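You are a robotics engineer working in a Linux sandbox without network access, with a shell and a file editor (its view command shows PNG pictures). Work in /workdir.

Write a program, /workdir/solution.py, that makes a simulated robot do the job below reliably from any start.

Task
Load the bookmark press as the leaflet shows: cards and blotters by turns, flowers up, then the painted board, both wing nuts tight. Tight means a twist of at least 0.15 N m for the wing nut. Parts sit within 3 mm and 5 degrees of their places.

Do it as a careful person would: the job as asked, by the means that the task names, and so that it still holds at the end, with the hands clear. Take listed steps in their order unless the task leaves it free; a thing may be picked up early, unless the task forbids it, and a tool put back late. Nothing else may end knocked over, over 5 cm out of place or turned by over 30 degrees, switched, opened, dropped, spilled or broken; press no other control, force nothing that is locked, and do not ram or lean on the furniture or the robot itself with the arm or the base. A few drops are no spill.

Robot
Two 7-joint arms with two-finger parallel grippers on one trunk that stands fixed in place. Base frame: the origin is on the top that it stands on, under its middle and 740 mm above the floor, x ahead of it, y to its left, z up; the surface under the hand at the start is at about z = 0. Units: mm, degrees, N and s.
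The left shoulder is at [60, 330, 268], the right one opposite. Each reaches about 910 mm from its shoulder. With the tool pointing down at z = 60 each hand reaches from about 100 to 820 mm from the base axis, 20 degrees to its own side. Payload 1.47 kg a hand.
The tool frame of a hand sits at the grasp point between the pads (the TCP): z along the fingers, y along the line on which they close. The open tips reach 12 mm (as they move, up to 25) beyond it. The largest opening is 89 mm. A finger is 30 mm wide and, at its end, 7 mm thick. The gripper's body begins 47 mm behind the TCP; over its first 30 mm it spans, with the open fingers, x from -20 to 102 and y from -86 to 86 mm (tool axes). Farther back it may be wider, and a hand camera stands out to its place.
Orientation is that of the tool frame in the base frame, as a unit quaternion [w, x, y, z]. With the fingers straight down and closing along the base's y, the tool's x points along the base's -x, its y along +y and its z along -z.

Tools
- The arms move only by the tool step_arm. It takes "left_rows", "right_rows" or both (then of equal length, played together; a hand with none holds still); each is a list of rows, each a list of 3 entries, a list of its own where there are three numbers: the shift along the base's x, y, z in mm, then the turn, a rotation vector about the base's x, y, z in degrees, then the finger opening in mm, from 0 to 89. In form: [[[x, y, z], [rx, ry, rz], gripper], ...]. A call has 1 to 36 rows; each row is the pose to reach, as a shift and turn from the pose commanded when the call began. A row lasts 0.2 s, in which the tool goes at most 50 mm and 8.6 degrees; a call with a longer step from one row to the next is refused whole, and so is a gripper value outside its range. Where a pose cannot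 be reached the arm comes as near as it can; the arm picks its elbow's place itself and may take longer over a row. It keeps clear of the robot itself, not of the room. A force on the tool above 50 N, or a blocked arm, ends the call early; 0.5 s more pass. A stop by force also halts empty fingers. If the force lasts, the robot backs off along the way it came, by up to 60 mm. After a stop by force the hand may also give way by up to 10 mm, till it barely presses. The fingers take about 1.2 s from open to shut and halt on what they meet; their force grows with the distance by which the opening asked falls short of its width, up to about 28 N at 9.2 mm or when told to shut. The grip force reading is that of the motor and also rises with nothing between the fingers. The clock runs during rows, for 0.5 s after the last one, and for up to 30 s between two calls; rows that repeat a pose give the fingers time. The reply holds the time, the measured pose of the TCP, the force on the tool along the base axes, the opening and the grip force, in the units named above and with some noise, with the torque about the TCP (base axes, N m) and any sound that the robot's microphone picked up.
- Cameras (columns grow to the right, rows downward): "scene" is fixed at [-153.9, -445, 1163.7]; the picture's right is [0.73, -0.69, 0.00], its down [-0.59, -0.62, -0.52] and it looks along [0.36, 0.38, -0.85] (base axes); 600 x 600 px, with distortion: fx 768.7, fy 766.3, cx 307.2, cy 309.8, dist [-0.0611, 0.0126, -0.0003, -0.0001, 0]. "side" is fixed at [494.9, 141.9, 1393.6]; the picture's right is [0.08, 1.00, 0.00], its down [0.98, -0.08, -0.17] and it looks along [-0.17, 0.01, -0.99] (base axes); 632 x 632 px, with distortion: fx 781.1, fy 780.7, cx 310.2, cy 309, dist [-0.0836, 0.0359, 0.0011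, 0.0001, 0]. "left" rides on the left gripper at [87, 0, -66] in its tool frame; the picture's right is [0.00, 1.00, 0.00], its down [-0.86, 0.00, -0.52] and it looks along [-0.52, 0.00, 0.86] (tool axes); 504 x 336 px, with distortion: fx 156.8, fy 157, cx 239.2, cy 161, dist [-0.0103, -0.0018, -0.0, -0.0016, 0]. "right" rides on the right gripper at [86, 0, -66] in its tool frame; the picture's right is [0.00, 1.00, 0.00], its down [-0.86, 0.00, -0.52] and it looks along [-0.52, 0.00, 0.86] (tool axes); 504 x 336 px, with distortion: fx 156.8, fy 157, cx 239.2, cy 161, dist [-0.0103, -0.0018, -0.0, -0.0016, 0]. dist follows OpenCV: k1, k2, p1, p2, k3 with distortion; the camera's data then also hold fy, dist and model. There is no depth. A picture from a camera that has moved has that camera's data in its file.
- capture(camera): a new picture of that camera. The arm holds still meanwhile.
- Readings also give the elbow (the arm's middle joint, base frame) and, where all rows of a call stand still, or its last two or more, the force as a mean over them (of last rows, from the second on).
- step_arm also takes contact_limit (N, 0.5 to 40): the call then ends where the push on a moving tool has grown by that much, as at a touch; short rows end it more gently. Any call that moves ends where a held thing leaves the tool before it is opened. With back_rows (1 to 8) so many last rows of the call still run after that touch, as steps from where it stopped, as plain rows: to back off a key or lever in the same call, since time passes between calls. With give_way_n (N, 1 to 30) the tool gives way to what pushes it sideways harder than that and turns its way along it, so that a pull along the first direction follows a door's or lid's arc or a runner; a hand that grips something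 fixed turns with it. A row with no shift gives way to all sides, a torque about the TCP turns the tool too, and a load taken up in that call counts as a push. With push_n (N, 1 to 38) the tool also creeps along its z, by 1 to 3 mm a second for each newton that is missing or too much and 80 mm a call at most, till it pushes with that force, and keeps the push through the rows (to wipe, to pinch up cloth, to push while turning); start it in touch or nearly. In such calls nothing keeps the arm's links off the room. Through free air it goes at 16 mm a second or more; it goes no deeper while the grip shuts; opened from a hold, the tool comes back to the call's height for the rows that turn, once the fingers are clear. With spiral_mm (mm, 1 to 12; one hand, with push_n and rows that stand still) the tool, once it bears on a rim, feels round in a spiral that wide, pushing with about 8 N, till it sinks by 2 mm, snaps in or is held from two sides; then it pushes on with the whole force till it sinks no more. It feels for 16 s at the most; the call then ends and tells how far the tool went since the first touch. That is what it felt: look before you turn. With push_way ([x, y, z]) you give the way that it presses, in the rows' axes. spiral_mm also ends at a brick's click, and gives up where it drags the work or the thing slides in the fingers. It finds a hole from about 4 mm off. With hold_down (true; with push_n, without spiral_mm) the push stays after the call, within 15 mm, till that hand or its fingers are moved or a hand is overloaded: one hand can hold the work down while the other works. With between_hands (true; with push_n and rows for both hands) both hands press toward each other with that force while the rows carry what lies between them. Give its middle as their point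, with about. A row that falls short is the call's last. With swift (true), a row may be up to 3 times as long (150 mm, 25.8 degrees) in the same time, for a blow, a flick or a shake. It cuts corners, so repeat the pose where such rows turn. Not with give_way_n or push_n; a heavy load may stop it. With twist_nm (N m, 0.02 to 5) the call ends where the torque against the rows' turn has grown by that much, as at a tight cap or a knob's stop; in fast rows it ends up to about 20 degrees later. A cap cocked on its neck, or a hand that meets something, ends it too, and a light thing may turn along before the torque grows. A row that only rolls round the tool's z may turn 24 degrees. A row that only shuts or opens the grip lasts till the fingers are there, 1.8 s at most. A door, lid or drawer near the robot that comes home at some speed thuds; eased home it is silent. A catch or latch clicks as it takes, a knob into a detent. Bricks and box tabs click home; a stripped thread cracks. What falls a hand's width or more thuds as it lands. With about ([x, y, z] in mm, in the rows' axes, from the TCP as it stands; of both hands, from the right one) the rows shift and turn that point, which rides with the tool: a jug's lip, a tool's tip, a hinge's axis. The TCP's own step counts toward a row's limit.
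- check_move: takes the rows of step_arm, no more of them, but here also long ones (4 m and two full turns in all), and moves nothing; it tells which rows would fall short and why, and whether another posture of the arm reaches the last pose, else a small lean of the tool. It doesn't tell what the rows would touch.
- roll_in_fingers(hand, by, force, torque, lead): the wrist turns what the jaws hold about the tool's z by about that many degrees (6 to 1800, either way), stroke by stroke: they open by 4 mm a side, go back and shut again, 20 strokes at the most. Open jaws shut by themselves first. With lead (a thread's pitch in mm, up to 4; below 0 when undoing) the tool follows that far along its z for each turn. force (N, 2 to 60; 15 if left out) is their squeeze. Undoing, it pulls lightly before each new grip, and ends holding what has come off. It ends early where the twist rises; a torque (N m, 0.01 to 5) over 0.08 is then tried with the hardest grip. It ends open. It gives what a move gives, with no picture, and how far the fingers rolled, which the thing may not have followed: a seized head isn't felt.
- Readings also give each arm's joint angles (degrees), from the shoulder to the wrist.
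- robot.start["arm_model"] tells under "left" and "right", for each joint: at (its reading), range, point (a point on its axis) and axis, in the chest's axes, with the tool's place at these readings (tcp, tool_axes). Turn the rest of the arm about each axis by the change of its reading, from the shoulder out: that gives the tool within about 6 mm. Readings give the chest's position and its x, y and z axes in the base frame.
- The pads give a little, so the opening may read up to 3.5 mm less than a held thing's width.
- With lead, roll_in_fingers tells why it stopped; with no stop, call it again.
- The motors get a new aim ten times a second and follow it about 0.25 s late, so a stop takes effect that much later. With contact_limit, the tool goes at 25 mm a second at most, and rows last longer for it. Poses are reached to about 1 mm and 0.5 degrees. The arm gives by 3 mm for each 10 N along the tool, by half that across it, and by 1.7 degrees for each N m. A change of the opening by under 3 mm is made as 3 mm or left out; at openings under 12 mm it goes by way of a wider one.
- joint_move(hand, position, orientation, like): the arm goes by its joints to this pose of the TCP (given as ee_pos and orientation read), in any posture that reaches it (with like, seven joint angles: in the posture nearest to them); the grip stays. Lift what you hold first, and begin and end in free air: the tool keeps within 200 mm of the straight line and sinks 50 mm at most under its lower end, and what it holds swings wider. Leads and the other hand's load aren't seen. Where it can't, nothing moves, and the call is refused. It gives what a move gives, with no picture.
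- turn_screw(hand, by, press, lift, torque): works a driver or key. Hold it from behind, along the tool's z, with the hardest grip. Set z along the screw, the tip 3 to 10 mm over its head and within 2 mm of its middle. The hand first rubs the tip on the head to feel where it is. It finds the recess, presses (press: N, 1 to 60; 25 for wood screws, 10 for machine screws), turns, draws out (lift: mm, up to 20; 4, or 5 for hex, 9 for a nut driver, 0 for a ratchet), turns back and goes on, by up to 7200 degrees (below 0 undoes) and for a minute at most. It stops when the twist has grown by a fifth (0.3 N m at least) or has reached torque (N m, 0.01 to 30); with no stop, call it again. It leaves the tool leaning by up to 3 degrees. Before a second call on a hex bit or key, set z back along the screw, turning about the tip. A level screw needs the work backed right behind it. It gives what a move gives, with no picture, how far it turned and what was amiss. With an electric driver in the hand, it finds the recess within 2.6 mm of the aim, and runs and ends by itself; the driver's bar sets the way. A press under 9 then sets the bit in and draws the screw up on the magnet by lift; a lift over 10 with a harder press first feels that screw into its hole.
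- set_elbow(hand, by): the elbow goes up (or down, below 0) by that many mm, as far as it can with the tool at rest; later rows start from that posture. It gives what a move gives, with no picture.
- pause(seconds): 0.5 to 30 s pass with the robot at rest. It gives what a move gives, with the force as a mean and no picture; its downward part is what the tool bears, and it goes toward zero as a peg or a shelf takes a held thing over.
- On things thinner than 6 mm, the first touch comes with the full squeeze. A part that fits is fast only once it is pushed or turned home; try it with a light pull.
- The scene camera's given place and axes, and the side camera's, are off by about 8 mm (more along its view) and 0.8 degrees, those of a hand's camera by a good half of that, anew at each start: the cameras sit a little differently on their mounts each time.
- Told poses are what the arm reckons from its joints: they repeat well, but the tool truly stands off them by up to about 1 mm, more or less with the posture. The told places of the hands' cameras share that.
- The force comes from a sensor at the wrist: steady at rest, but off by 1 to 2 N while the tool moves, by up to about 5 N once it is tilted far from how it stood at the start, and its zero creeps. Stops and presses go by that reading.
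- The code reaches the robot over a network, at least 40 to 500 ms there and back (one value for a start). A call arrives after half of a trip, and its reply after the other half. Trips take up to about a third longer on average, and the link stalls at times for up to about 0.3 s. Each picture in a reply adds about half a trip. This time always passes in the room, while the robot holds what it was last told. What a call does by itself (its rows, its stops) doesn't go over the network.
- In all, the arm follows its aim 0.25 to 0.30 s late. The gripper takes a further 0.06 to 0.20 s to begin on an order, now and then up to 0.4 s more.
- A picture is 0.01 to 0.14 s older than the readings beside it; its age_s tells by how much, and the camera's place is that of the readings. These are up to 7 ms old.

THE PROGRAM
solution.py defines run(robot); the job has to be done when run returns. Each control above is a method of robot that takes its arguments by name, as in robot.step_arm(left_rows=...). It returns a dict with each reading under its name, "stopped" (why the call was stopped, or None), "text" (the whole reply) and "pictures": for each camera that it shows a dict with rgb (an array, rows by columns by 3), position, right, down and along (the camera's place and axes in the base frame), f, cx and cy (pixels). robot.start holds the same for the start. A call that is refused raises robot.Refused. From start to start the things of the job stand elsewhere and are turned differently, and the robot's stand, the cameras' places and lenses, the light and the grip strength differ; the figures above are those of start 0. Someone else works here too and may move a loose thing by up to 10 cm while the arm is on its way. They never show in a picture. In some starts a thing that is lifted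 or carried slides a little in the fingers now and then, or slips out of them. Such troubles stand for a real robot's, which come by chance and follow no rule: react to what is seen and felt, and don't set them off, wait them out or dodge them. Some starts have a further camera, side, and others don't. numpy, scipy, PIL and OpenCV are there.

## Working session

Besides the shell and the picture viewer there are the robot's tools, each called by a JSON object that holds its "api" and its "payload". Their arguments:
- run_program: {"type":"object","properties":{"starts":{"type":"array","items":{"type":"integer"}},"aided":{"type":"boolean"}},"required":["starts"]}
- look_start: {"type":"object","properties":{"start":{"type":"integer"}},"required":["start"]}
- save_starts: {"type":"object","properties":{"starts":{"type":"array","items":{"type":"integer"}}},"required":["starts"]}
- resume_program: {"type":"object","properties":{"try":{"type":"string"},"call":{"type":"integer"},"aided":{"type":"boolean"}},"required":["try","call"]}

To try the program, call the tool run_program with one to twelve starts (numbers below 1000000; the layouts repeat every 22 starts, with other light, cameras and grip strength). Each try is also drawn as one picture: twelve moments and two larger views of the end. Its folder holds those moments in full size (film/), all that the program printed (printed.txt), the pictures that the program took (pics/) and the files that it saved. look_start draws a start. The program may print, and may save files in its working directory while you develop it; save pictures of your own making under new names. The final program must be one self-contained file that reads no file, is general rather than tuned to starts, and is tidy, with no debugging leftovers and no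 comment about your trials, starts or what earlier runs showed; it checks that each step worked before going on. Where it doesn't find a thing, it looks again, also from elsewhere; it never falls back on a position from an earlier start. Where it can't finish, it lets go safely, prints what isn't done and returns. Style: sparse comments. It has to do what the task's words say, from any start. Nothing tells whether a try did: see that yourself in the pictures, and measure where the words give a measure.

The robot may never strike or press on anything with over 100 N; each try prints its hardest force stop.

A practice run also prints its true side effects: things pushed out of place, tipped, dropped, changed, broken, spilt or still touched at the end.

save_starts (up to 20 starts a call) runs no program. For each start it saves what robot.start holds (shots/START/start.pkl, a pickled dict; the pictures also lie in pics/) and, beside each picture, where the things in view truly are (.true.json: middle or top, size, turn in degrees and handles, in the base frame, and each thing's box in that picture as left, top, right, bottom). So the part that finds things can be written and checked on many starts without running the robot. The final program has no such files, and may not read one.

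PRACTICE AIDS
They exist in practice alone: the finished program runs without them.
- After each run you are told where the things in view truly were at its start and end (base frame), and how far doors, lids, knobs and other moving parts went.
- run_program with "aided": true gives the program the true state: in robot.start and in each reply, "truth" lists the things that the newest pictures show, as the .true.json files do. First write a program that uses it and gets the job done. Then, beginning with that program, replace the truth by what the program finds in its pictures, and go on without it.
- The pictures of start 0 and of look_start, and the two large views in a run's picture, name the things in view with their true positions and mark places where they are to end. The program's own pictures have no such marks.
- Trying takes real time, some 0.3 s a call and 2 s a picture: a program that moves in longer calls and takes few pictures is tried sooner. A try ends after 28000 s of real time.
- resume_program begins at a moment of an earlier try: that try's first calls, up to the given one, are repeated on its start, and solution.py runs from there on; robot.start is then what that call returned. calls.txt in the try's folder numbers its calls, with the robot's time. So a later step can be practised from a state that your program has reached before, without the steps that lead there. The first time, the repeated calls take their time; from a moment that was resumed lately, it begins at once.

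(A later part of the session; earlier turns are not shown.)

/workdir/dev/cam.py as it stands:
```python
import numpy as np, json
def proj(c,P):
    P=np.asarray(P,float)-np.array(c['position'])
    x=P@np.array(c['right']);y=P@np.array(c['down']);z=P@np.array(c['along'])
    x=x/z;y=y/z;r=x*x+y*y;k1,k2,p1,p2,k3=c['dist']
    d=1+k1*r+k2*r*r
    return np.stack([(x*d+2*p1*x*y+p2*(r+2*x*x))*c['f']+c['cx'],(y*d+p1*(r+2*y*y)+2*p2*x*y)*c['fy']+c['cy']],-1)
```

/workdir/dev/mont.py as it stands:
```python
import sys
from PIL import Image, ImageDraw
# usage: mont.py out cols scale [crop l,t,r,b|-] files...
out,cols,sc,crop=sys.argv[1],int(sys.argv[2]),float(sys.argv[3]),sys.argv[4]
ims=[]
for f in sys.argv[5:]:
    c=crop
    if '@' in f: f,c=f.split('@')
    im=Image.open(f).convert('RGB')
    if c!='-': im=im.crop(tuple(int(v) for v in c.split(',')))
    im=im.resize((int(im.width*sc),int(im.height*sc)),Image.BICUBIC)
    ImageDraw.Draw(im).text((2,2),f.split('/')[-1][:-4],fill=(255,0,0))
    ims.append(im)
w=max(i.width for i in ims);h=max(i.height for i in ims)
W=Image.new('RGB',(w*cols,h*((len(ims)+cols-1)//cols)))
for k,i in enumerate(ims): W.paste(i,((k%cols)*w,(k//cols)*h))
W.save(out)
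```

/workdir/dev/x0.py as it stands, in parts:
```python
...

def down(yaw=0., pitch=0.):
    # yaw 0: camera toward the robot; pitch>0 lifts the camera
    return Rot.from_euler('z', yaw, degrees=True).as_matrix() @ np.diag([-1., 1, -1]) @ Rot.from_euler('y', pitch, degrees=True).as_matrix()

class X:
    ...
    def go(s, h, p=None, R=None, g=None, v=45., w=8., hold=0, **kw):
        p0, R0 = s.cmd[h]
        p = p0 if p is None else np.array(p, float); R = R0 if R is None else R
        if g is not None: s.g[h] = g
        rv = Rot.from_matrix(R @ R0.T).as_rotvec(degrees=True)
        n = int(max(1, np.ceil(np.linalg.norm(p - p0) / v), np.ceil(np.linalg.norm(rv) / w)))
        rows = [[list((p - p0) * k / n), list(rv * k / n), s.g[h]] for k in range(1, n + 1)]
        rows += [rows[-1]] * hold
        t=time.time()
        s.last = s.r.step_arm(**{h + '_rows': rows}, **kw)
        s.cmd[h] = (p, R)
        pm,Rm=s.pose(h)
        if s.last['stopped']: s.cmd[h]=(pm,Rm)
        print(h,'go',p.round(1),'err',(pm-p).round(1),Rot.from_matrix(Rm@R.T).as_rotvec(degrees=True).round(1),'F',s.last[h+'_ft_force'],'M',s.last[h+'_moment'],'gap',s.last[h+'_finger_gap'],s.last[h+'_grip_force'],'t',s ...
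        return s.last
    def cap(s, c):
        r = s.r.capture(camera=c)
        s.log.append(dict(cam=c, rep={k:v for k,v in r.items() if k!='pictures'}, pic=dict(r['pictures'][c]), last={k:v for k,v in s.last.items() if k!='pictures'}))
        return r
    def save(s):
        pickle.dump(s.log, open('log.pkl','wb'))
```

View /workdir/dev/m0.png

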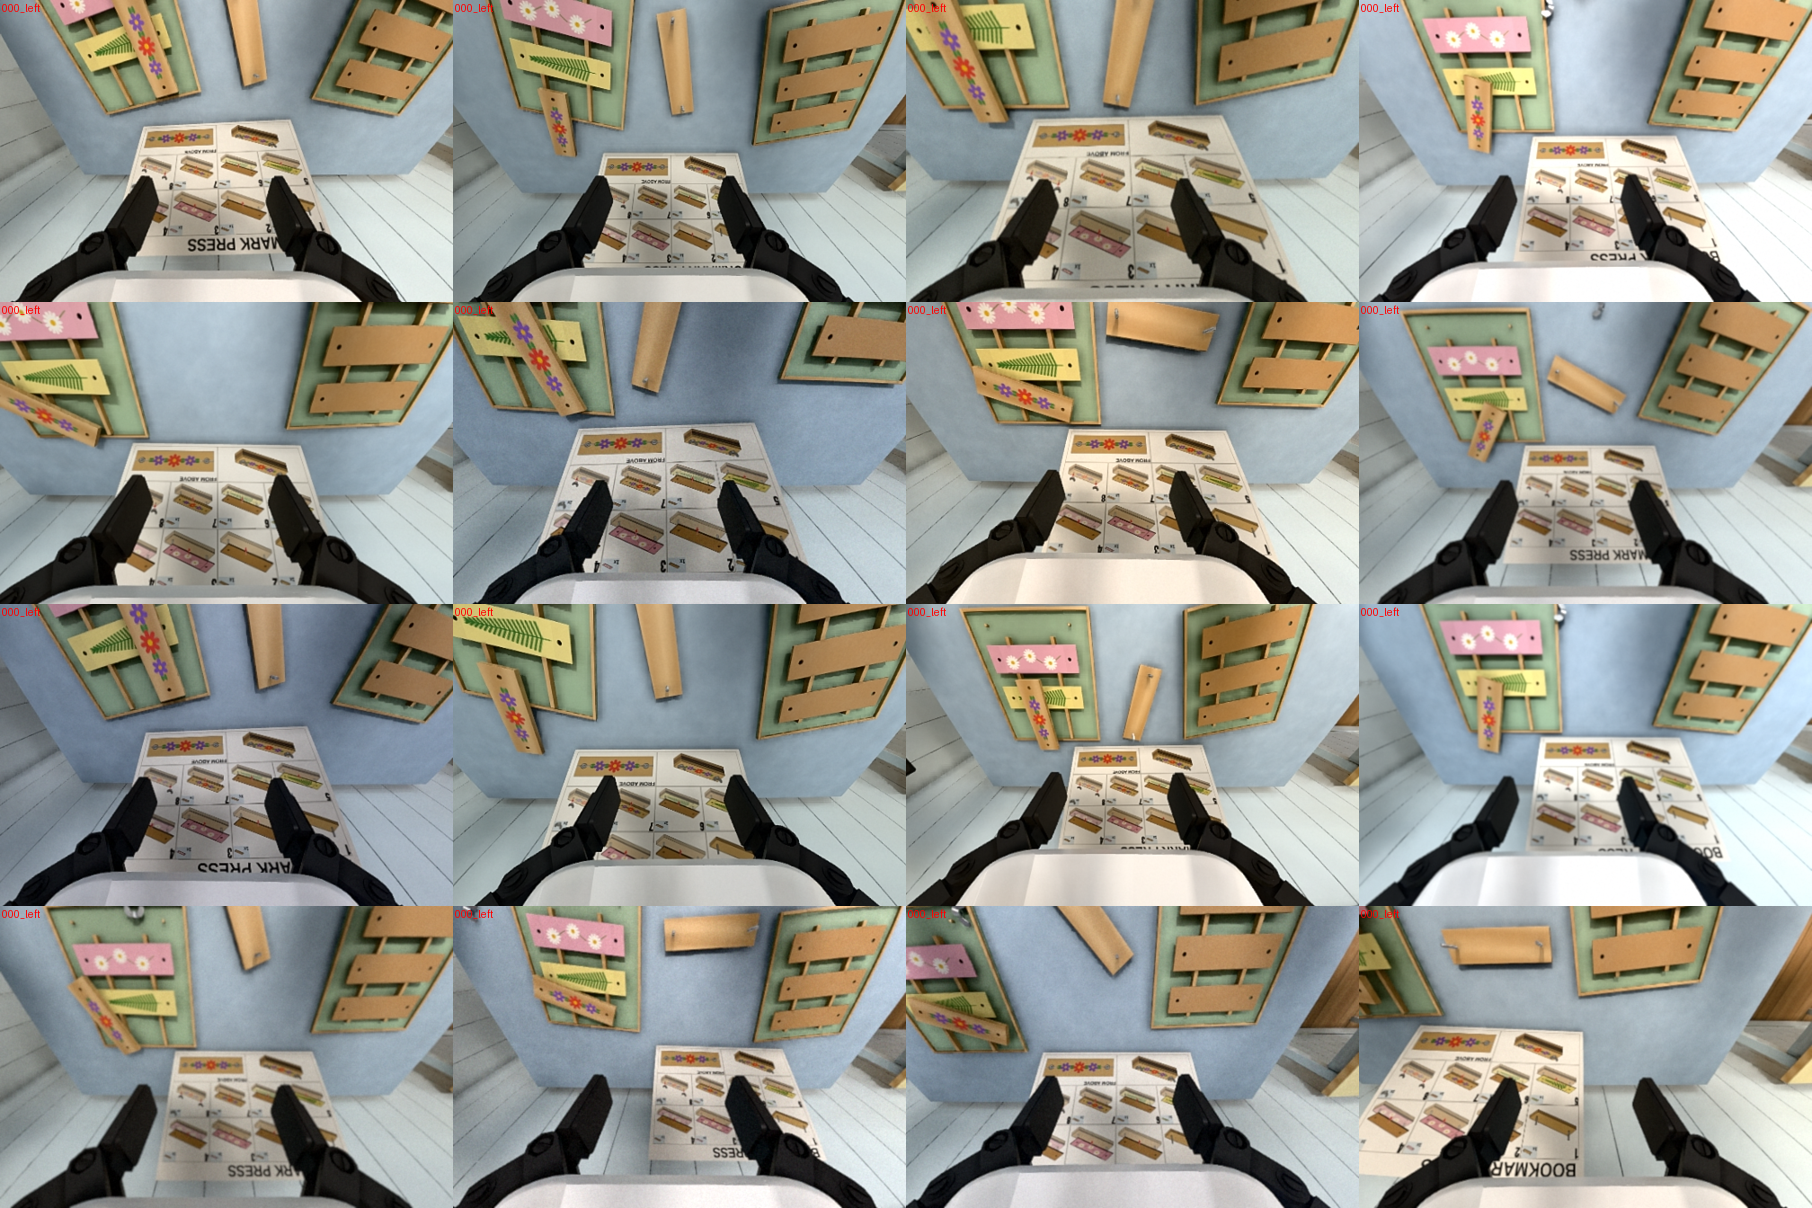

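```bash
cd /workdir; python3 - <<'E'
s=open('dev/x0.py').read()
s=s.replace("if s.last['stopped']: s.cmd[h]=(pm,Rm)","if s.last['stopped'] or np.linalg.norm(pm-p)>3 or Rot.from_matrix(Rm@R.T).magnitude()>.03: s.cmd[h]=(pm,Rm)")
s=s.replace("s.last['stopped'] or '')","s.last['stopped'] or '', s.extra())")
s+='''    def extra(s):
        return {k:v for k,v in s.last.items() if not k.startswith(('left_','right_','chest','truth','pictures','text','time_s','stopped')) and 'joints allow' not in k} or ''
    def truth(s,name,near=None):
        t=[t for t in s.r.capture(camera='side')['truth'] if name in t['name']]
        if near is not None: t.sort(key=lambda t:np.linalg.norm(np.array(t['centre'][:2])-near[:2]))
        print('   TRUTH',[(a['name'],a['centre'],a['yaw'],a['tilt'],a['foot_top_z']) for a in t[:1 if near is not None else 9]])
        return t[0] if t else None
'''
open('dev/x0.py','w').write(s)
E
cat dev/x0.py > solution.py; cat >> solution.py <<'E'
def run(robot):
    x=X(robot)
    P=[250,230]
    x.go('left',P+[60],down(90))
    for g in (89,70,56,36,14,3,0):
        x.go('left',P+[32],g=g,hold=3)
        r=x.go('left',P+[5],v=1,contact_limit=3)
        print('gap',g,'touch',r['left_ee_pos'],r['left_ft_force'])
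    x.go('left',P+[50],g=36,hold=3)
    for pitch in (-25,15,30,45,60):
        x.go('left',P+[60],down(150,0))
        x.go('left',P+[38],down(150,pitch))
        r=x.go('left',P+[10],v=1,contact_limit=3)
        print('pitch',pitch,'touch',r['left_ee_pos'],r['left_ft_force'],r['left_moment'])
        x.go('left',P+[60])
    x.go('left',P+[100],down(78),g=70)
    x.go('left',[306,442,100])
    x.go('left',[306,442,34])
    x.cap('left')
    for g in (60,57,54,51,48,40):
        x.go('left',g=g,hold=3)
        x.truth('card',[306,442])
    x.cap('left')
    x.go('left',[306,442,100])
    x.cap('left')
    x.go('left',[350,131,100],down(64))
    x.go('left',[350,131,72],down(64))
    x.cap('left');x.truth('card',[350,131])
    x.go('left',[350,131,40],v=2,contact_limit=4)
    x.cap('left');x.truth('card',[350,131]); x.cap('scene')
    x.go('right',[293,-130,100],down(-90),g=70)
    x.go('right',[293,-130,33],down(-90),g=70)
    for g in (60,57,54,51,48,40):
        x.go('right',g=g,hold=3)
    x.truth('daisy')
    x.go('right',[293,-130,100])
    x.cap('right');x.truth('daisy'); x.cap('scene')
    x.save()
E
```

```text
(no output)
```

{"api": "run_program", "payload": {"starts": [1], "aided": true}}

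```text
start 1: the program crashed; ended at 50 s after 23 calls; force stops 0; side effects: none; picture: runs/005_start1/film.png
truly, at the start (base frame, mm): press base middle [350.0, 131.0, 25.0], turned -116.0 degrees; corrugated card middle [222.0, 461.0, 20.0], turned -102.0 degrees; daisy blotter middle [293.0, -130.0, 19.0], turned -90.0 degrees; corrugated card middle [306.0, 442.0, 20.0], turned -102.0 degrees; fern blotter middle [379.0, -130.0, 19.0], turned -90.0 degrees; corrugated card middle [390.0, 423.0, 20.0], turned -102.0 degrees; painted board middle [481.0, -165.0, 25.0], turned -34.0 degrees; wing nut middle [196.0, 147.0, 5.0], turned -19.0 degrees; wing nut middle [145.0, -154.0, 5.0], turned 147.0 degrees; blotter tray middle [355.0, -130.0, 9.0], turned -90.0 degrees; bookmark press leaflet middle [624.0, 148.0, 133.0], turned -90.0 degrees
truly, at the end (base frame, mm): press base middle [350.0, 131.0, 25.0], turned -116.0 degrees; corrugated card middle [222.0, 461.0, 20.0], turned -102.0 degrees; daisy blotter middle [293.0, -130.0, 19.0], turned -90.0 degrees; corrugated card middle [306.0, 442.0, 20.0], turned -102.0 degrees; fern blotter middle [379.0, -130.0, 19.0], turned -90.0 degrees; corrugated card middle [390.0, 423.0, 20.0], turned -102.0 degrees; painted board middle [481.0, -165.0, 25.0], turned -34.0 degrees; wing nut middle [196.0, 147.0, 5.0], turned -19.0 degrees; wing nut middle [145.0, -154.0, 5.0], turned 147.0 degrees; card tray middle [306.0, 442.0, 9.0], turned -102.0 degrees; blotter tray middle [355.0, -130.0, 9.0], turned -90.0 degrees; bookmark press leaflet middle [624.0, 148.0, 133.0], turned -90.0 degrees
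long as the tool got 
gap 3 touch [249.8, 229.4, 24.6] [0.0, -0.2, 0.4]
left go [250. 230.  32.] err [-0.4 -0.4 -0.1] [0. 0. 0.] F [-0.2, 0.3, 0.0] M [-0.04, -0.03, 0.01] gap 0.0 21.4 t 33.4  
left go [250. 230.   5.] err [-0.7 -0.4 19.1] [0. 0. 0.] F [0.1, 0.1, 0.4] M [-0.02, -0.03, 0.01] gap 0.0 21.7 t 36.1 stopped in row 10 (left hand): the force on the tool changed by as much as was asked; the commanded pose now lies on the row's line, as far along as the tool got 
gap 0 touch [249.3, 229.6, 24.1] [0.1, 0.1, 0.4]
left go [250. 230.  50.] err [0.5 0.7 0.3] [0. 0. 0.] F [-0.1, -0.3, -0.1] M [0.04, -0.02, 0.0] gap 35.9 0.0 t 37.6  
left go [250. 230.  60.] err [1.  0.7 0.6] [-0.1 -0.2 -0.3] F [-0.2, 0.0, 0.0] M [0.0, -0.03, 0.0] gap 35.9 0.0 t 39.9  
left go [250. 230.  38.] err [1.  1.  0.2] [-0.1 -0.3 -0.2] F [0.0, 0.3, 0.2] M [-0.05, -0.02, 0.02] gap 35.9 0.1 t 41.5  
left go [250. 230.  10.] err [ 0.9  0.3 18.3] [ 0.1  0.1 -0.2] F [0.0, 0.2, 1.0] M [-0.06, -0.06, 0.01] gap 35.9 0.0 t 44.6 stopped in row 12 (left hand): the force on the tool changed by as much as was asked; the commanded pose now lies on the row's line, as far along as the tool got 
pitch -25 touch [250.9, 230.3, 28.3] [0.0, 0.2, 1.0] [-0.06, -0.06, 0.01]
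left go [250. 230.  60.] err [-1.2 -0.1  0.1] [ 0.1 -0.1 -0. ] F [-0.1, 0.2, -0.2] M [-0.03, -0.01, 0.0] gap 35.9 0.1 t 45.5  
left go [250. 230.  60.] err [-0.1  0.2  0.7] [-0.3 -0.1  0.1] F [-0.5, 0.2, 0.0] M [-0.03, -0.07, 0.0] gap 35.9 0.0 t 47.0  
left go [250. 230.  38.] err [-0.3 -0.3 11.1] [3.7 6.5 0. ] F [0.0, 0.0, 0.1] M [0.0, 0.0, 0.01] gap 35.9 0.0 t 49.6  {'left hand out of reach, approached as far as the arm can': 'row 2 (row 2: joint 4 at its end (1 is at the shoulder); short by 11.0 mm and 7.0 degrees)'}
Traceback (most recent call last):
  File "solution.py", line 57, in run
    r=x.go('left',P+[10],v=1,contact_limit=3)
  File "solution.py", line 26, in go
    s.last = s.r.step_arm(**{h + '_rows': rows}, **kw)
             ~~~~~~~~~~~~^^^^^^^^^^^^^^^^^^^^^^^^^^^^^
Refused: the rows must be a list of 1 to 36 entries
```

```bash
cd /workdir; grep touch runs/005_start1/printed.txt | cut -c1-100; python3 - <<'E'
s=open('dev/x0.py').read()
s=s.replace("n = int(max(1,","n = min(36-hold,int(max(1,").replace("np.linalg.norm(rv) / w)))","np.linalg.norm(rv) / w))))")
s=s.replace("s.last['stopped'] or '', s.extra())","(s.last['stopped'] or '')[:90], s.extra())")
s=s.replace("def down(","_f=open('out.txt','w',buffering=1)\n_print=print\ndef print(*a): _print(*a,file=_f)\ndef down(")
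open('dev/x0.py','w').write(s)
E
cat dev/x0.py > solution.py; cat >> solution.py <<'E'
def run(robot):
    x=X(robot)
    P=[190,60]
    x.go('left',[306,442,200],down(78),g=70)
    x.go('right',P+[150],down(-100),g=36)
    for pitch in (-30,-15,0,15,30,45,60):
        x.go('right',P+[60],down(-100,pitch))
        x.go('right',P+[36])
        r=x.go('right',P+[10],v=1,contact_limit=3)
        print('pitch',pitch,'touch',r['right_ee_pos'],r['right_ft_force'],r['right_moment'],r['right_joint angles'])
    x.go('right',P+[100])
    x.go('right',[293,-230,200],down(-90),g=70)
    x.go('left',[306,442,100])
    x.go('left',[306,442,34])
    x.cap('left')
    for g in (60,57,54,51,48,40):
        x.go('left',g=g,hold=3)
        x.truth('card',[306,442])
    x.cap('left')
    x.go('left',[306,442,100])
    x.cap('left')
    x.go('left',[350,131,100],down(64))
    x.go('left',[350,131,72],down(64))
    x.cap('left');x.truth('card',[350,131])
    x.go('left',[350,131,40],v=2,contact_limit=4)
    x.cap('left');x.truth('card',[350,131]); x.cap('scene')
    x.go('right',[293,-130,100],down(-90),g=70)
    x.go('right',[293,-130,33],down(-90),g=70)
    for g in (60,57,54,51,48,40):
        x.go('right',g=g,hold=3)
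    x.truth('daisy')
    x.go('right',[293,-130,100])
    x.cap('right');x.truth('daisy'); x.cap('scene')
    x.save()
E
```

```text
gap 89 touch [249.8, 230.3, 12.3] [-0.5, 0.2, 1.7]
gap 70 touch [250.3, 229.8, 18.7] [-0.2, 0.1, 0.8]
gap 56 touch [250.3, 230.2, 21.7] [-0.2, -0.1, 0.6]
gap 36 touch [249.3, 229.6, 24.8] [0.0, 0.0, 0.4]
gap 14 touch [250.6, 230.8, 25.2] [-0.3, 0.0, 0.7]
gap 3 touch [249.8, 229.4, 24.6] [0.0, -0.2, 0.4]
gap 0 touch [249.3, 229.6, 24.1] [0.1, 0.1, 0.4]
pitch -25 touch [250.9, 230.3, 28.3] [0.0, 0.2, 1.0] [-0.06, -0.06, 0.01]
```

{"api": "run_program", "payload": {"starts": [1], "aided": true}}

```text
start 1: the program ran to its end; ended at 88 s after 64 calls; force stops 0; side effects: press daisies is still touched; press card2 is still touched; picture: runs/006_start1/film.png
truly, at the start (base frame, mm): press base middle [350.0, 131.0, 25.0], turned -116.0 degrees; corrugated card middle [222.0, 461.0, 20.0], turned -102.0 degrees; daisy blotter middle [293.0, -130.0, 19.0], turned -90.0 degrees; corrugated card middle [306.0, 442.0, 20.0], turned -102.0 degrees; fern blotter middle [379.0, -130.0, 19.0], turned -90.0 degrees; corrugated card middle [390.0, 423.0, 20.0], turned -102.0 degrees; painted board middle [481.0, -165.0, 25.0], turned -34.0 degrees; wing nut middle [196.0, 147.0, 5.0], turned -19.0 degrees; wing nut middle [145.0, -154.0, 5.0], turned 147.0 degrees; blotter tray middle [355.0, -130.0, 9.0], turned -90.0 degrees; bookmark press leaflet middle [624.0, 148.0, 133.0], turned -90.0 degrees
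truly, at the end (base frame, mm): press base middle [350.0, 131.0, 25.0], turned -116.0 degrees; corrugated card middle [222.0, 461.0, 20.0], turned -102.0 degrees; daisy blotter middle [293.0, -130.0, 86.0], turned -90.0 degrees; corrugated card middle [351.0, 131.0, 26.0], turned -116.0 degrees; fern blotter middle [379.0, -130.0, 19.0], turned -90.0 degrees; corrugated card middle [390.0, 423.0, 20.0], turned -102.0 degrees; painted board middle [481.0, -165.0, 25.0], turned -34.0 degrees; wing nut middle [196.0, 147.0, 5.0], turned -19.0 degrees; wing nut middle [145.0, -154.0, 5.0], turned 147.0 degrees; blotter tray middle [355.0, -130.0, 9.0], turned -90.0 degrees; bookmark press leaflet middle [624.0, 148.0, 133.0], turned -90.0 degrees; card tray middle [306.0, 442.0, 9.0], turned -102.0 degrees
```

```bash
cd /workdir; R=runs/006_start1; grep touch $R/out.txt; tail -n 40 $R/out.txt | cut -c1-200; ls $R/pics/*.png | tail -8;  python3 dev/mont.py dev/m0.png 3 1.2 - $(ls $R/pics/*left.png | tail -n 4) $(ls $R/pics/*right.png | tail -n 1) $(ls $R/pics/*scene.png | tail -n 1)@96,100,600,436
```

```text
pitch -30 touch [190.2, 60.1, 28.8] [0.2, -0.3, 0.0] [0.0, 0.03, 0.0] [73.7, 29.8, -0.3, 110.9, -3.5, 69.2, -4.7]
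pitch -15 touch [189.7, 60.3, 27.7] [-0.1, -0.4, 0.8] [0.01, 0.0, 0.01] [71.9, 19.4, 0.5, 126.8, -2.8, 48.9, -5.4]
pitch 0 touch [190.8, 60.1, 24.3] [0.3, -0.1, 0.4] [-0.01, 0.06, 0.01] [69.8, 12.2, 1.6, 141.3, -0.9, 26.6, -7.9]
pitch 15 touch [189.2, 60.2, 27.6] [0.2, -0.3, -0.1] [0.05, 0.02, 0.02] [65.7, 8.9, 7.5, 153.4, 14.0, 2.7, -21.0]
pitch 30 touch [190.7, 59.5, 28.9] [0.3, -0.2, 0.3] [0.03, 0.05, 0.03] [17.0, 23.7, 58.8, 160.2, 32.0, -27.6, -44.8]
pitch 45 touch [190.0, 60.5, 28.2] [-0.2, -0.2, 0.2] [0.03, -0.01, 0.02] [13.3, 44.2, 53.8, 164.3, 12.3, -56.2, -45.8]
pitch 60 touch [189.3, 59.5, 25.3] [0.0, 0.0, 0.4] [0.01, 0.01, 0.01] [14.8, 63.3, 41.1, 161.9, -11.3, -77.9, -51.1]
right go [190.  60.  36.] err [-0.7  0.4 -0.2] [-0.2  0.2 -0. ] F [-0.3, -0.3, -0.4] M [0.06, -0.01, 0.01] gap 35.5 0.0 t 35.1  
right go [190.  60.  10.] err [ 0.   0.5 18.2] [-0.1  0.2 -0.1] F [-0.2, -0.2, 0.2] M [0.03, -0.01, 0.02] gap 35.5 0.0 t 37.7 stopped in row 10 (right hand): the force on the tool changed by as much a
pitch 45 touch [190.0, 60.5, 28.2] [-0.2, -0.2, 0.2] [0.03, -0.01, 0.02] [13.3, 44.2, 53.8, 164.3, 12.3, -56.2, -45.8]
right go [190.  60.  60.] err [-0.3 -0.5 -0.7] [-0.2  0.  -0. ] F [0.1, -0.1, -0.1] M [0.03, 0.02, 0.05] gap 35.5 0.1 t 38.8  
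right go [190.  60.  36.] err [-0.4 -0.7 -0.2] [-0.  -0.1  0. ] F [0.6, 0.1, 0.0] M [-0.03, 0.06, 0.1] gap 35.5 0.0 t 39.7  
right go [190.  60.  10.] err [-0.7 -0.5 15.3] [-0.  -0.1  0. ] F [0.0, 0.0, 0.4] M [0.01, 0.01, 0.01] gap 35.5 0.1 t 43.1 stopped in row 13 (right hand): the force on the tool changed by as much as w
pitch 60 touch [189.3, 59.5, 25.3] [0.0, 0.0, 0.4] [0.01, 0.01, 0.01] [14.8, 63.3, 41.1, 161.9, -11.3, -77.9, -51.1]
right go [190.  60. 100.] err [ 0.5  0.  -0.1] [-0.2  0.1 -0.1] F [0.4, -0.4, -0.3] M [0.07, 0.03, 0.09] gap 35.5 0.2 t 44.2  
right go [ 293. -230.  200.] err [ 0.1  0.4 -0.6] [0.2 0.3 0.2] F [0.2, -0.1, -0.3] M [0.01, 0.02, 0.01] gap 70.3 0.0 t 48.3  
left go [306. 442. 100.] err [-0.7  0.   0.4] [-0.1  0.3 -0. ] F [-0.2, 0.0, 0.2] M [0.0, -0.03, 0.01] gap 69.9 0.0 t 49.6  
left go [306. 442.  34.] err [ 0.  -0.2  0.5] [-0.1  0.3 -0. ] F [0.0, 0.4, 0.8] M [-0.06, 0.0, 0.01] gap 69.9 0.0 t 50.7  
left go [306. 442.  34.] err [-0.1 -0.3  0.2] [ 0.   0.2 -0. ] F [-0.1, 0.1, 0.2] M [-0.02, -0.02, 0.0] gap 59.9 0.0 t 52.9  
   TRUTH [('corrugated card', [306.0, 442.0, 20.0], -102.0, 0, [18.0, 22.0])]
left go [306. 442.  34.] err [-0.1 -0.3  0.1] [ 0.   0.2 -0. ] F [-0.2, 0.0, 0.3] M [0.0, -0.03, 0.0] gap 57.0 0.1 t 54.6  
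   TRUTH [('corrugated card', [306.0, 442.0, 20.0], -102.0, 0, [18.0, 22.0])]
left go [306. 442.  34.] err [-0.1 -0.3  0.3] [ 0.   0.2 -0. ] F [-0.1, 0.1, 0.9] M [0.05, 0.0, 0.0] gap 55.9 17.4 t 56.4  
   TRUTH [('corrugated card', [306.0, 442.0, 20.0], -102.0, 0, [18.0, 22.0])]
left go [306. 442.  34.] err [-0.1 -0.3  0.3] [ 0.   0.2 -0. ] F [-0.2, 0.0, 0.8] M [-0.03, -0.04, 0.0] gap 55.9 17.8 t 58.2  
   TRUTH [('corrugated card', [306.0, 442.0, 20.0], -102.0, 0, [18.0, 22.0])]
left go [306. 442.  34.] err [-0.1 -0.4  0.4] [ 0.   0.2 -0. ] F [-0.2, -0.1, 0.7] M [0.05, -0.01, 0.0] gap 55.9 26.0 t 59.9  
   TRUTH [('corrugated card', [306.0, 442.0, 20.0], -102.0, 0, [18.0, 22.0])]
left go [306. 442.  34.] err [-0.1 -0.4  0.4] [ 0.   0.2 -0. ] F [0.1, -0.1, 0.2] M [0.02, 0.01, 0.0] gap 55.9 26.5 t 61.7  
   TRUTH [('corrugated card', [306.0, 442.0, 20.0], -102.0, 0, [18.0, 22.0])]
left go [306. 442. 100.] err [-0.5  0.   0.2] [ 0.   0.2 -0. ] F [0.1, 0.0, -0.3] M [0.01, 0.02, 0.0] gap 55.9 26.6 t 63.3  
left go [350. 131. 100.] err [0.8 1.4 0.2] [ 0.2 -0.   0. ] F [-0.1, -0.1, 0.1] M [0.02, -0.01, 0.0] gap 55.9 26.1 t 66.5  
left go [350. 131.  72.] err [0.5 0.1 0.1] [ 0.2 -0.1 -0.1] F [-0.2, 0.0, 0.0] M [0.0, -0.03, 0.0] gap 55.9 26.1 t 68.2  
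   TRUTH [('corrugated card', [351.0, 131.0, 58.0], -116.0, 0, [55.0, 60.0])]
left go [350. 131.  40.] err [0.6 0.  0.2] [ 0.2 -0.1 -0.1] F [-0.1, 0.0, -0.2] M [0.01, -0.01, 0.01] gap 55.9 26.3 t 72.6  
   TRUTH [('corrugated card', [351.0, 131.0, 26.0], -116.0, 0, [24.0, 28.0])]
right go [ 293. -130.  100.] err [ 0.7 -0.8 -0.3] [-0.1  0.2 -0.1] F [0.4, -0.3, 0.0] M [0.05, 0.04, 0.01] gap 70.3 0.0 t 74.8  
right go [ 293. -130.   33.] err [0.6 0.2 0.2] [ 0.1  0.2 -0. ] F [-0.2, 0.0, -0.2] M [0.01, -0.04, 0.01] gap 70.3 0.0 t 76.0  
right go [ 293. -130.   33.] err [0.6 0.4 0.3] [ 0.2  0.1 -0. ] F [0.0, -0.1, -0.1] M [0.02, -0.01, 0.01] gap 59.6 0.1 t 77.9  
right go [ 293. -130.   33.] err [0.6 0.4 0.2] [ 0.2  0.1 -0. ] F [-0.1, -0.2, -0.2] M [0.03, -0.02, 0.01] gap 56.2 0.0 t 79.4  
right go [ 293. -130.   33.] err [0.6 0.4 0.4] [ 0.2  0.2 -0. ] F [0.0, -0.2, 0.3] M [0.05, -0.01, 0.01] gap 55.9 17.4 t 80.9  
right go [ 293. -130.   33.] err [0.6 0.4 0.4] [ 0.1  0.2 -0. ] F [0.3, 0.0, 0.0] M [0.01, 0.04, 0.01] gap 55.9 17.5 t 82.4  
right go [ 293. -130.   33.] err [0.7 0.4 0.4] [ 0.1  0.2 -0. ] F [0.1, -0.1, 0.0] M [0.02, 0.01, 0.01] gap 55.9 26.1 t 83.9  
right go [ 293. -130.   33.] err [0.6 0.4 0.4] [ 0.1  0.2 -0. ] F [0.3, -0.1, -0.1] M [0.03, 0.04, 0.01] gap 55.9 26.4 t 85.4  
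   TRUTH [('daisy blotter', [293.0, -130.0, 19.0], -90.0, 0, [18.0, 21.0])]
right go [ 293. -130.  100.] err [0.6 0.  0. ] [ 0.1  0.2 -0. ] F [-0.3, -0.4, -0.4] M [0.06, -0.04, 0.01] gap 55.9 26.4 t 86.9  
   TRUTH [('daisy blotter', [293.0, -130.0, 86.0], -90.0, 0, [85.0, 87.0])]
runs/006_start1/pics/058_side.png
runs/006_start1/pics/061_left.png
runs/006_start1/pics/062_side.png
runs/006_start1/pics/063_scene.png
runs/006_start1/pics/074_side.png
runs/006_start1/pics/076_right.png
runs/006_start1/pics/077_side.png
runs/006_start1/pics/078_scene.png
```

View /workdir/dev/m0.png

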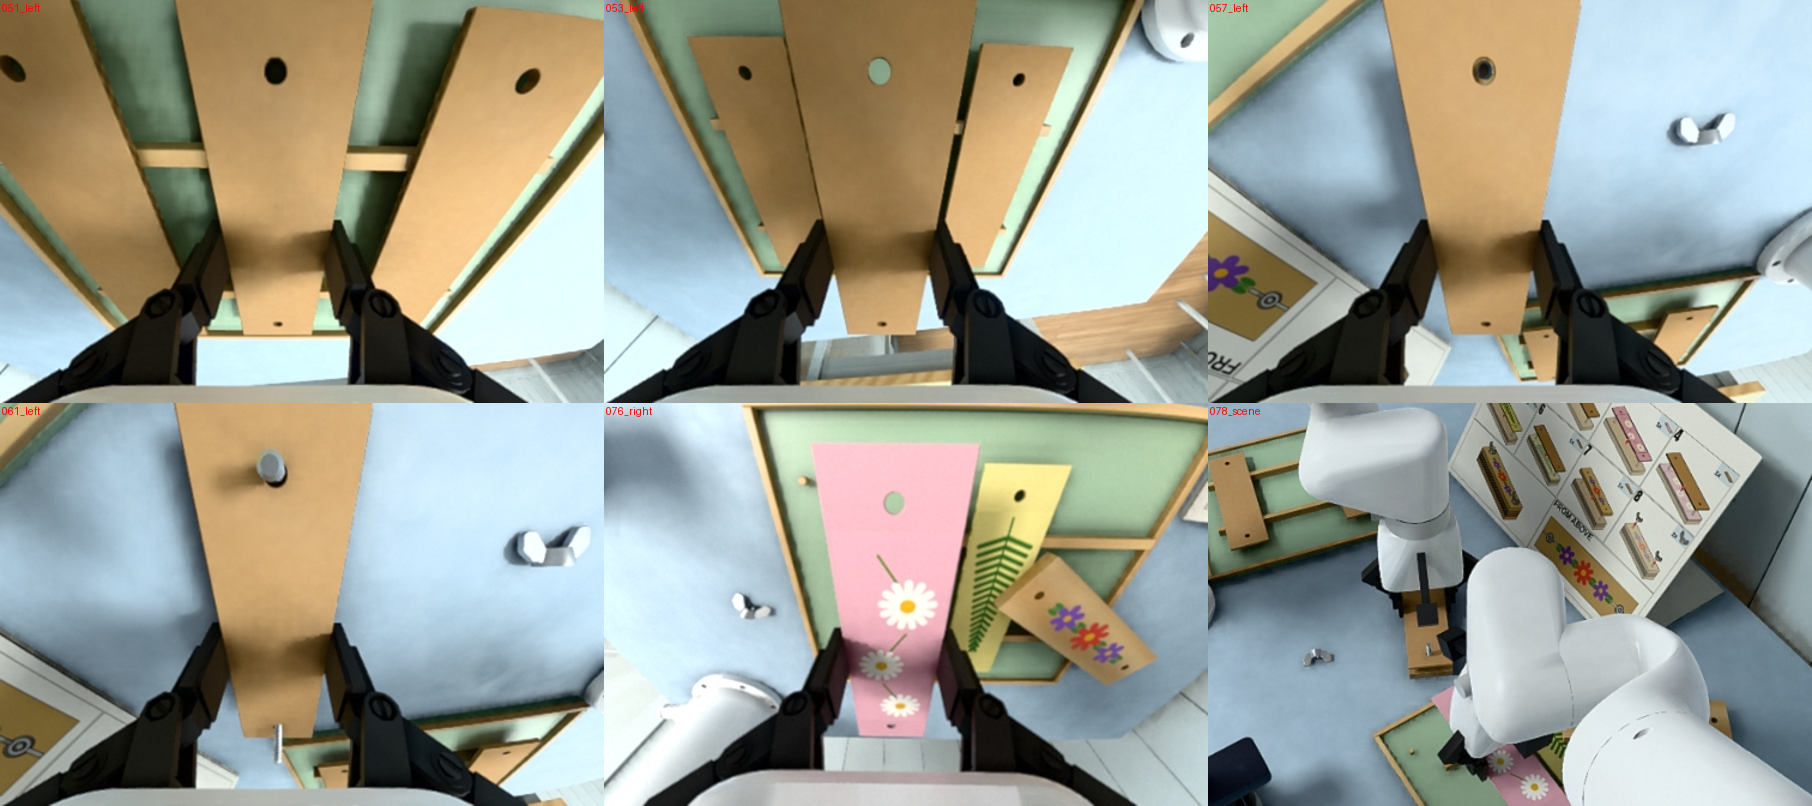

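```bash
cd /workdir; cat dev/x0.py > solution.py; cat >> solution.py <<'E'
def run(robot):
    x=X(robot)
    x.go('left',[306,442,250],down(78),g=70)
    u=np.array([np.cos(np.radians(71)),np.sin(np.radians(71)),0])
    G=np.array([196,147,0])-4.6*u
    B=np.array([-15.5,0,24.4])
    x.go('right',G+[0,0,120],down(-109),g=46)
    x.go('right',G+[0,0,50]); x.cap('right')
    R=down(-109,62)
    p=G-R@B-0.8*u
    x.go('right',p+[0,0,30],R)
    x.go('right',p+[0,0,5],R)
    r=x.go('right',p-[0,0,4],v=.6,contact_limit=2)
    print(r['right_joint angles'])
    x.go('right',x.cmd['right'][0]+[0,0,1.3])
    x.cap('right'); x.cap('scene')
    x.go('right',g=25,hold=3)
    x.cap('right'); x.truth('nut',G)
    x.go('right',p+[0,0,30])
    x.cap('right')
    R=down(-109,-33)
    x.go('right',G+[0,0,60],R)
    x.go('right',G+[0,0,35],R)
    x.cap('right'); x.truth('nut',G)
    x.go('right',G+[0,0,25],v=.6,contact_limit=2)
    x.cap('right'); x.cap('scene'); x.truth('nut',G)
    x.go('right',g=46,hold=3)
    x.cap('right'); x.truth('nut',G)
    x.go('right',G+[0,0,70])
    x.go('right',G+[0,0,60],down(-109))
    x.cap('right'); x.truth('nut',G)
    x.save()
E
sed -i "s/t=\[t for t in s.r.capture(camera='side')\['truth'\]/t=[t for t in s.last['truth']/" solution.py dev/x0.py
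```

```text
(no output)
```

{"api": "run_program", "payload": {"starts": [1], "aided": true}}

```text
start 1: the program ran to its end; ended at 33 s after 25 calls; force stops 0; side effects: none; picture: runs/007_start1/film.png
truly, at the start (base frame, mm): press base middle [350.0, 131.0, 25.0], turned -116.0 degrees; corrugated card middle [222.0, 461.0, 20.0], turned -102.0 degrees; daisy blotter middle [293.0, -130.0, 19.0], turned -90.0 degrees; corrugated card middle [306.0, 442.0, 20.0], turned -102.0 degrees; fern blotter middle [379.0, -130.0, 19.0], turned -90.0 degrees; corrugated card middle [390.0, 423.0, 20.0], turned -102.0 degrees; painted board middle [481.0, -165.0, 25.0], turned -34.0 degrees; wing nut middle [196.0, 147.0, 5.0], turned -19.0 degrees; wing nut middle [145.0, -154.0, 5.0], turned 147.0 degrees; blotter tray middle [355.0, -130.0, 9.0], turned -90.0 degrees; bookmark press leaflet middle [624.0, 148.0, 133.0], turned -90.0 degrees
truly, at the end (base frame, mm): press base middle [350.0, 131.0, 25.0], turned -116.0 degrees; corrugated card middle [222.0, 461.0, 20.0], turned -102.0 degrees; daisy blotter middle [293.0, -130.0, 19.0], turned -90.0 degrees; corrugated card middle [306.0, 442.0, 20.0], turned -102.0 degrees; fern blotter middle [379.0, -130.0, 19.0], turned -90.0 degrees; corrugated card middle [390.0, 423.0, 20.0], turned -102.0 degrees; painted board middle [481.0, -165.0, 25.0], turned -34.0 degrees; wing nut middle [188.0, 126.0, 10.0], turned -19.0 degrees; wing nut middle [145.0, -154.0, 5.0], turned 147.0 degrees; card tray middle [306.0, 442.0, 9.0], turned -102.0 degrees; blotter tray middle [355.0, -130.0, 9.0], turned -90.0 degrees; bookmark press leaflet middle [624.0, 148.0, 133.0], turned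 -90.0 degrees
```

```bash
cd /workdir; R=runs/007_start1; cut -c1-170 $R/out.txt; python3 dev/mont.py dev/m0.png 3 2.4 130,70,370,270 $(ls $R/pics/*right.png | tail -n 7| sed 4d) 
```

```text
left go [306. 442. 250.] err [ 0.7 -0.1 -0.1] [ 0.1 -0.3 -0. ] F [0.1, 0.0, -0.1] M [0.0, 0.01, 0.0] gap 69.9 0.1 t 3.5  
right go [194.5 142.7 120. ] err [ 0.1  0.2 -0.7] [-0.1  0.1  0. ] F [0.1, -0.4, -0.4] M [0.06, -0.01, 0.0] gap 45.5 0.1 t 7.0  
right go [194.5 142.7  50. ] err [0.8 0.5 0.4] [-0.1  0.2  0. ] F [0.3, -0.2, 0.0] M [0.04, 0.04, 0.0] gap 45.5 0.0 t 8.2  
right go [189.6 128.4  55.1] err [0.5 0.2 0.2] [-0.1 -0.1  0.2] F [0.2, 0.4, 0.2] M [-0.04, 0.01, 0.03] gap 45.5 0.0 t 10.8  
right go [189.6 128.4  30.1] err [0.1 0.6 0.1] [ 0.1 -0.1  0.2] F [0.2, -0.1, -0.3] M [0.04, 0.02, 0.05] gap 45.5 0.0 t 11.7  
right go [189.6 128.4  21.1] err [0.2 0.1 3.1] [-0.1 -0.1  0.2] F [0.3, -0.1, 0.4] M [0.03, 0.04, 0.06] gap 45.5 0.0 t 14.8 stopped in row 12 (right hand): the force on t
[81.9, 48.7, -4.8, 149.4, 5.1, -79.5, 5.7]
right go [189.8 128.5  25.5] err [ 0.1  0.  -0.5] [0. 0. 0.] F [0.2, 0.1, 0.1] M [-0.03, 0.03, 0.04] gap 45.5 0.1 t 15.7  
right go [189.8 128.5  25.5] err [ 0.2  0.  -0.4] [-0.  -0.1  0.1] F [0.2, -0.1, 0.1] M [-0.01, 0.02, 0.03] gap 35.9 26.9 t 18.3  
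   TRUTH [('wing nut', [196.0, 147.0, 5.0], -18.0, 113, [-5.0, 15.0])]
right go [189.6 128.4  55.1] err [ 0.  -0.6 -0.5] [-0.  -0.1  0.1] F [0.2, 0.1, -0.6] M [0.05, 0.01, 0.04] gap 35.9 26.8 t 19.5  
right go [194.5 142.7  60. ] err [-0.5  0.4  0.7] [ 0.1 -0.1 -0.1] F [0.1, -0.1, -0.2] M [0.01, 0.01, 0.0] gap 35.9 26.6 t 22.9  
right go [194.5 142.7  35. ] err [0.1 0.6 0.6] [ 0.3 -0.2 -0.1] F [0.1, -0.1, -0.3] M [0.01, 0.0, 0.01] gap 35.9 27.2 t 23.8  
   TRUTH [('wing nut', [187.0, 123.0, 18.0], -19.0, 18, [6.0, 29.0])]
right go [194.5 142.7  25. ] err [-0.2  0.2  4. ] [ 0.1 -0.2  0. ] F [0.0, 0.0, 0.9] M [0.02, -0.02, 0.01] gap 35.9 26.9 t 27.2 stopped in row 13 (right hand): the force 
   TRUTH [('wing nut', [187.0, 122.0, 11.0], -19.0, 18, [0.0, 23.0])]
right go [194.3 142.9  29. ] err [ 0.   0.  -0.1] [ 0.   0.2 -0. ] F [-0.1, -0.1, 0.5] M [0.04, -0.04, 0.01] gap 45.9 0.1 t 29.6  
   TRUTH [('wing nut', [188.0, 126.0, 10.0], -19.0, 0, [0.0, 19.0])]
right go [194.5 142.7  70. ] err [-0.1 -0.9  0. ] [ 0.1 -0.1  0. ] F [0.4, -0.4, 0.1] M [0.04, 0.04, -0.03] gap 45.9 0.1 t 30.8  
right go [194.5 142.7  60. ] err [0.1 0.3 0.2] [ 0.1 -0.1 -0.1] F [0.2, -0.1, -0.2] M [0.02, 0.04, 0.0] gap 45.9 0.1 t 32.5  
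   TRUTH [('wing nut', [188.0, 126.0, 10.0], -19.0, 0, [0.0, 19.0])]
```

View /workdir/dev/m0.png

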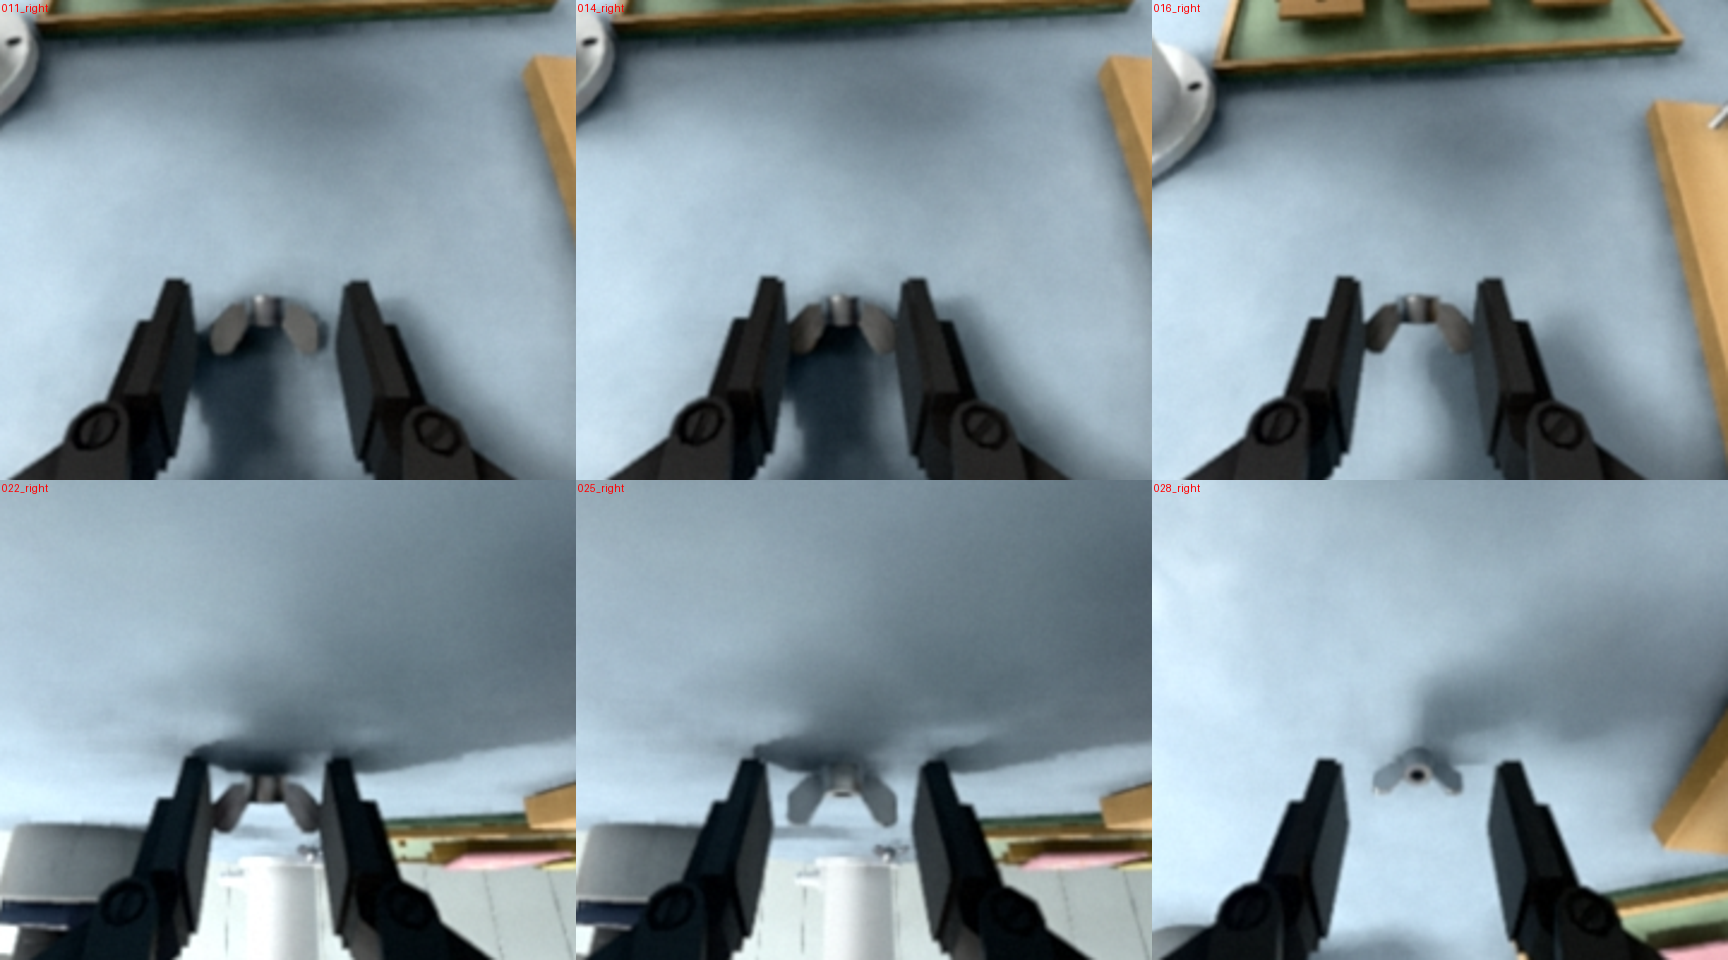

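```bash
cd /workdir; python3 - <<'E'
import sys,json,cv2
sys.path.insert(0,'dev')
from cam import *
out=[]
for f,c0,yaw in [('runs/006_start1/pics/076_right',[293,-130,87],-90),('runs/006_start1/pics/076_right',[379,-130,20.5],-90),('runs/006_start1/pics/076_right',[481,-165,31],-34),('runs/003_start1/pics/007_left',[350,131,12],64),('runs/003_start1/pics/000_side',[306,442,22],78)]:
    c=json.load(open(f+'.json')); im=cv2.imread(f+'.png')
    a=np.radians(yaw);u,v=np.meshgrid(np.arange(-120,120,.2),np.arange(-40,40,.2))
    P=np.stack([c0[0]+u*np.cos(a)-v*np.sin(a),c0[1]+u*np.sin(a)+v*np.cos(a),u*0+c0[2]],-1)
    q=proj(c,P).astype(np.float32)
    out.append(cv2.remap(im,q[...,0],q[...,1],cv2.INTER_CUBIC))
cv2.imwrite('dev/m0.png',np.vstack(out))
E
```

```text
(no output)
```

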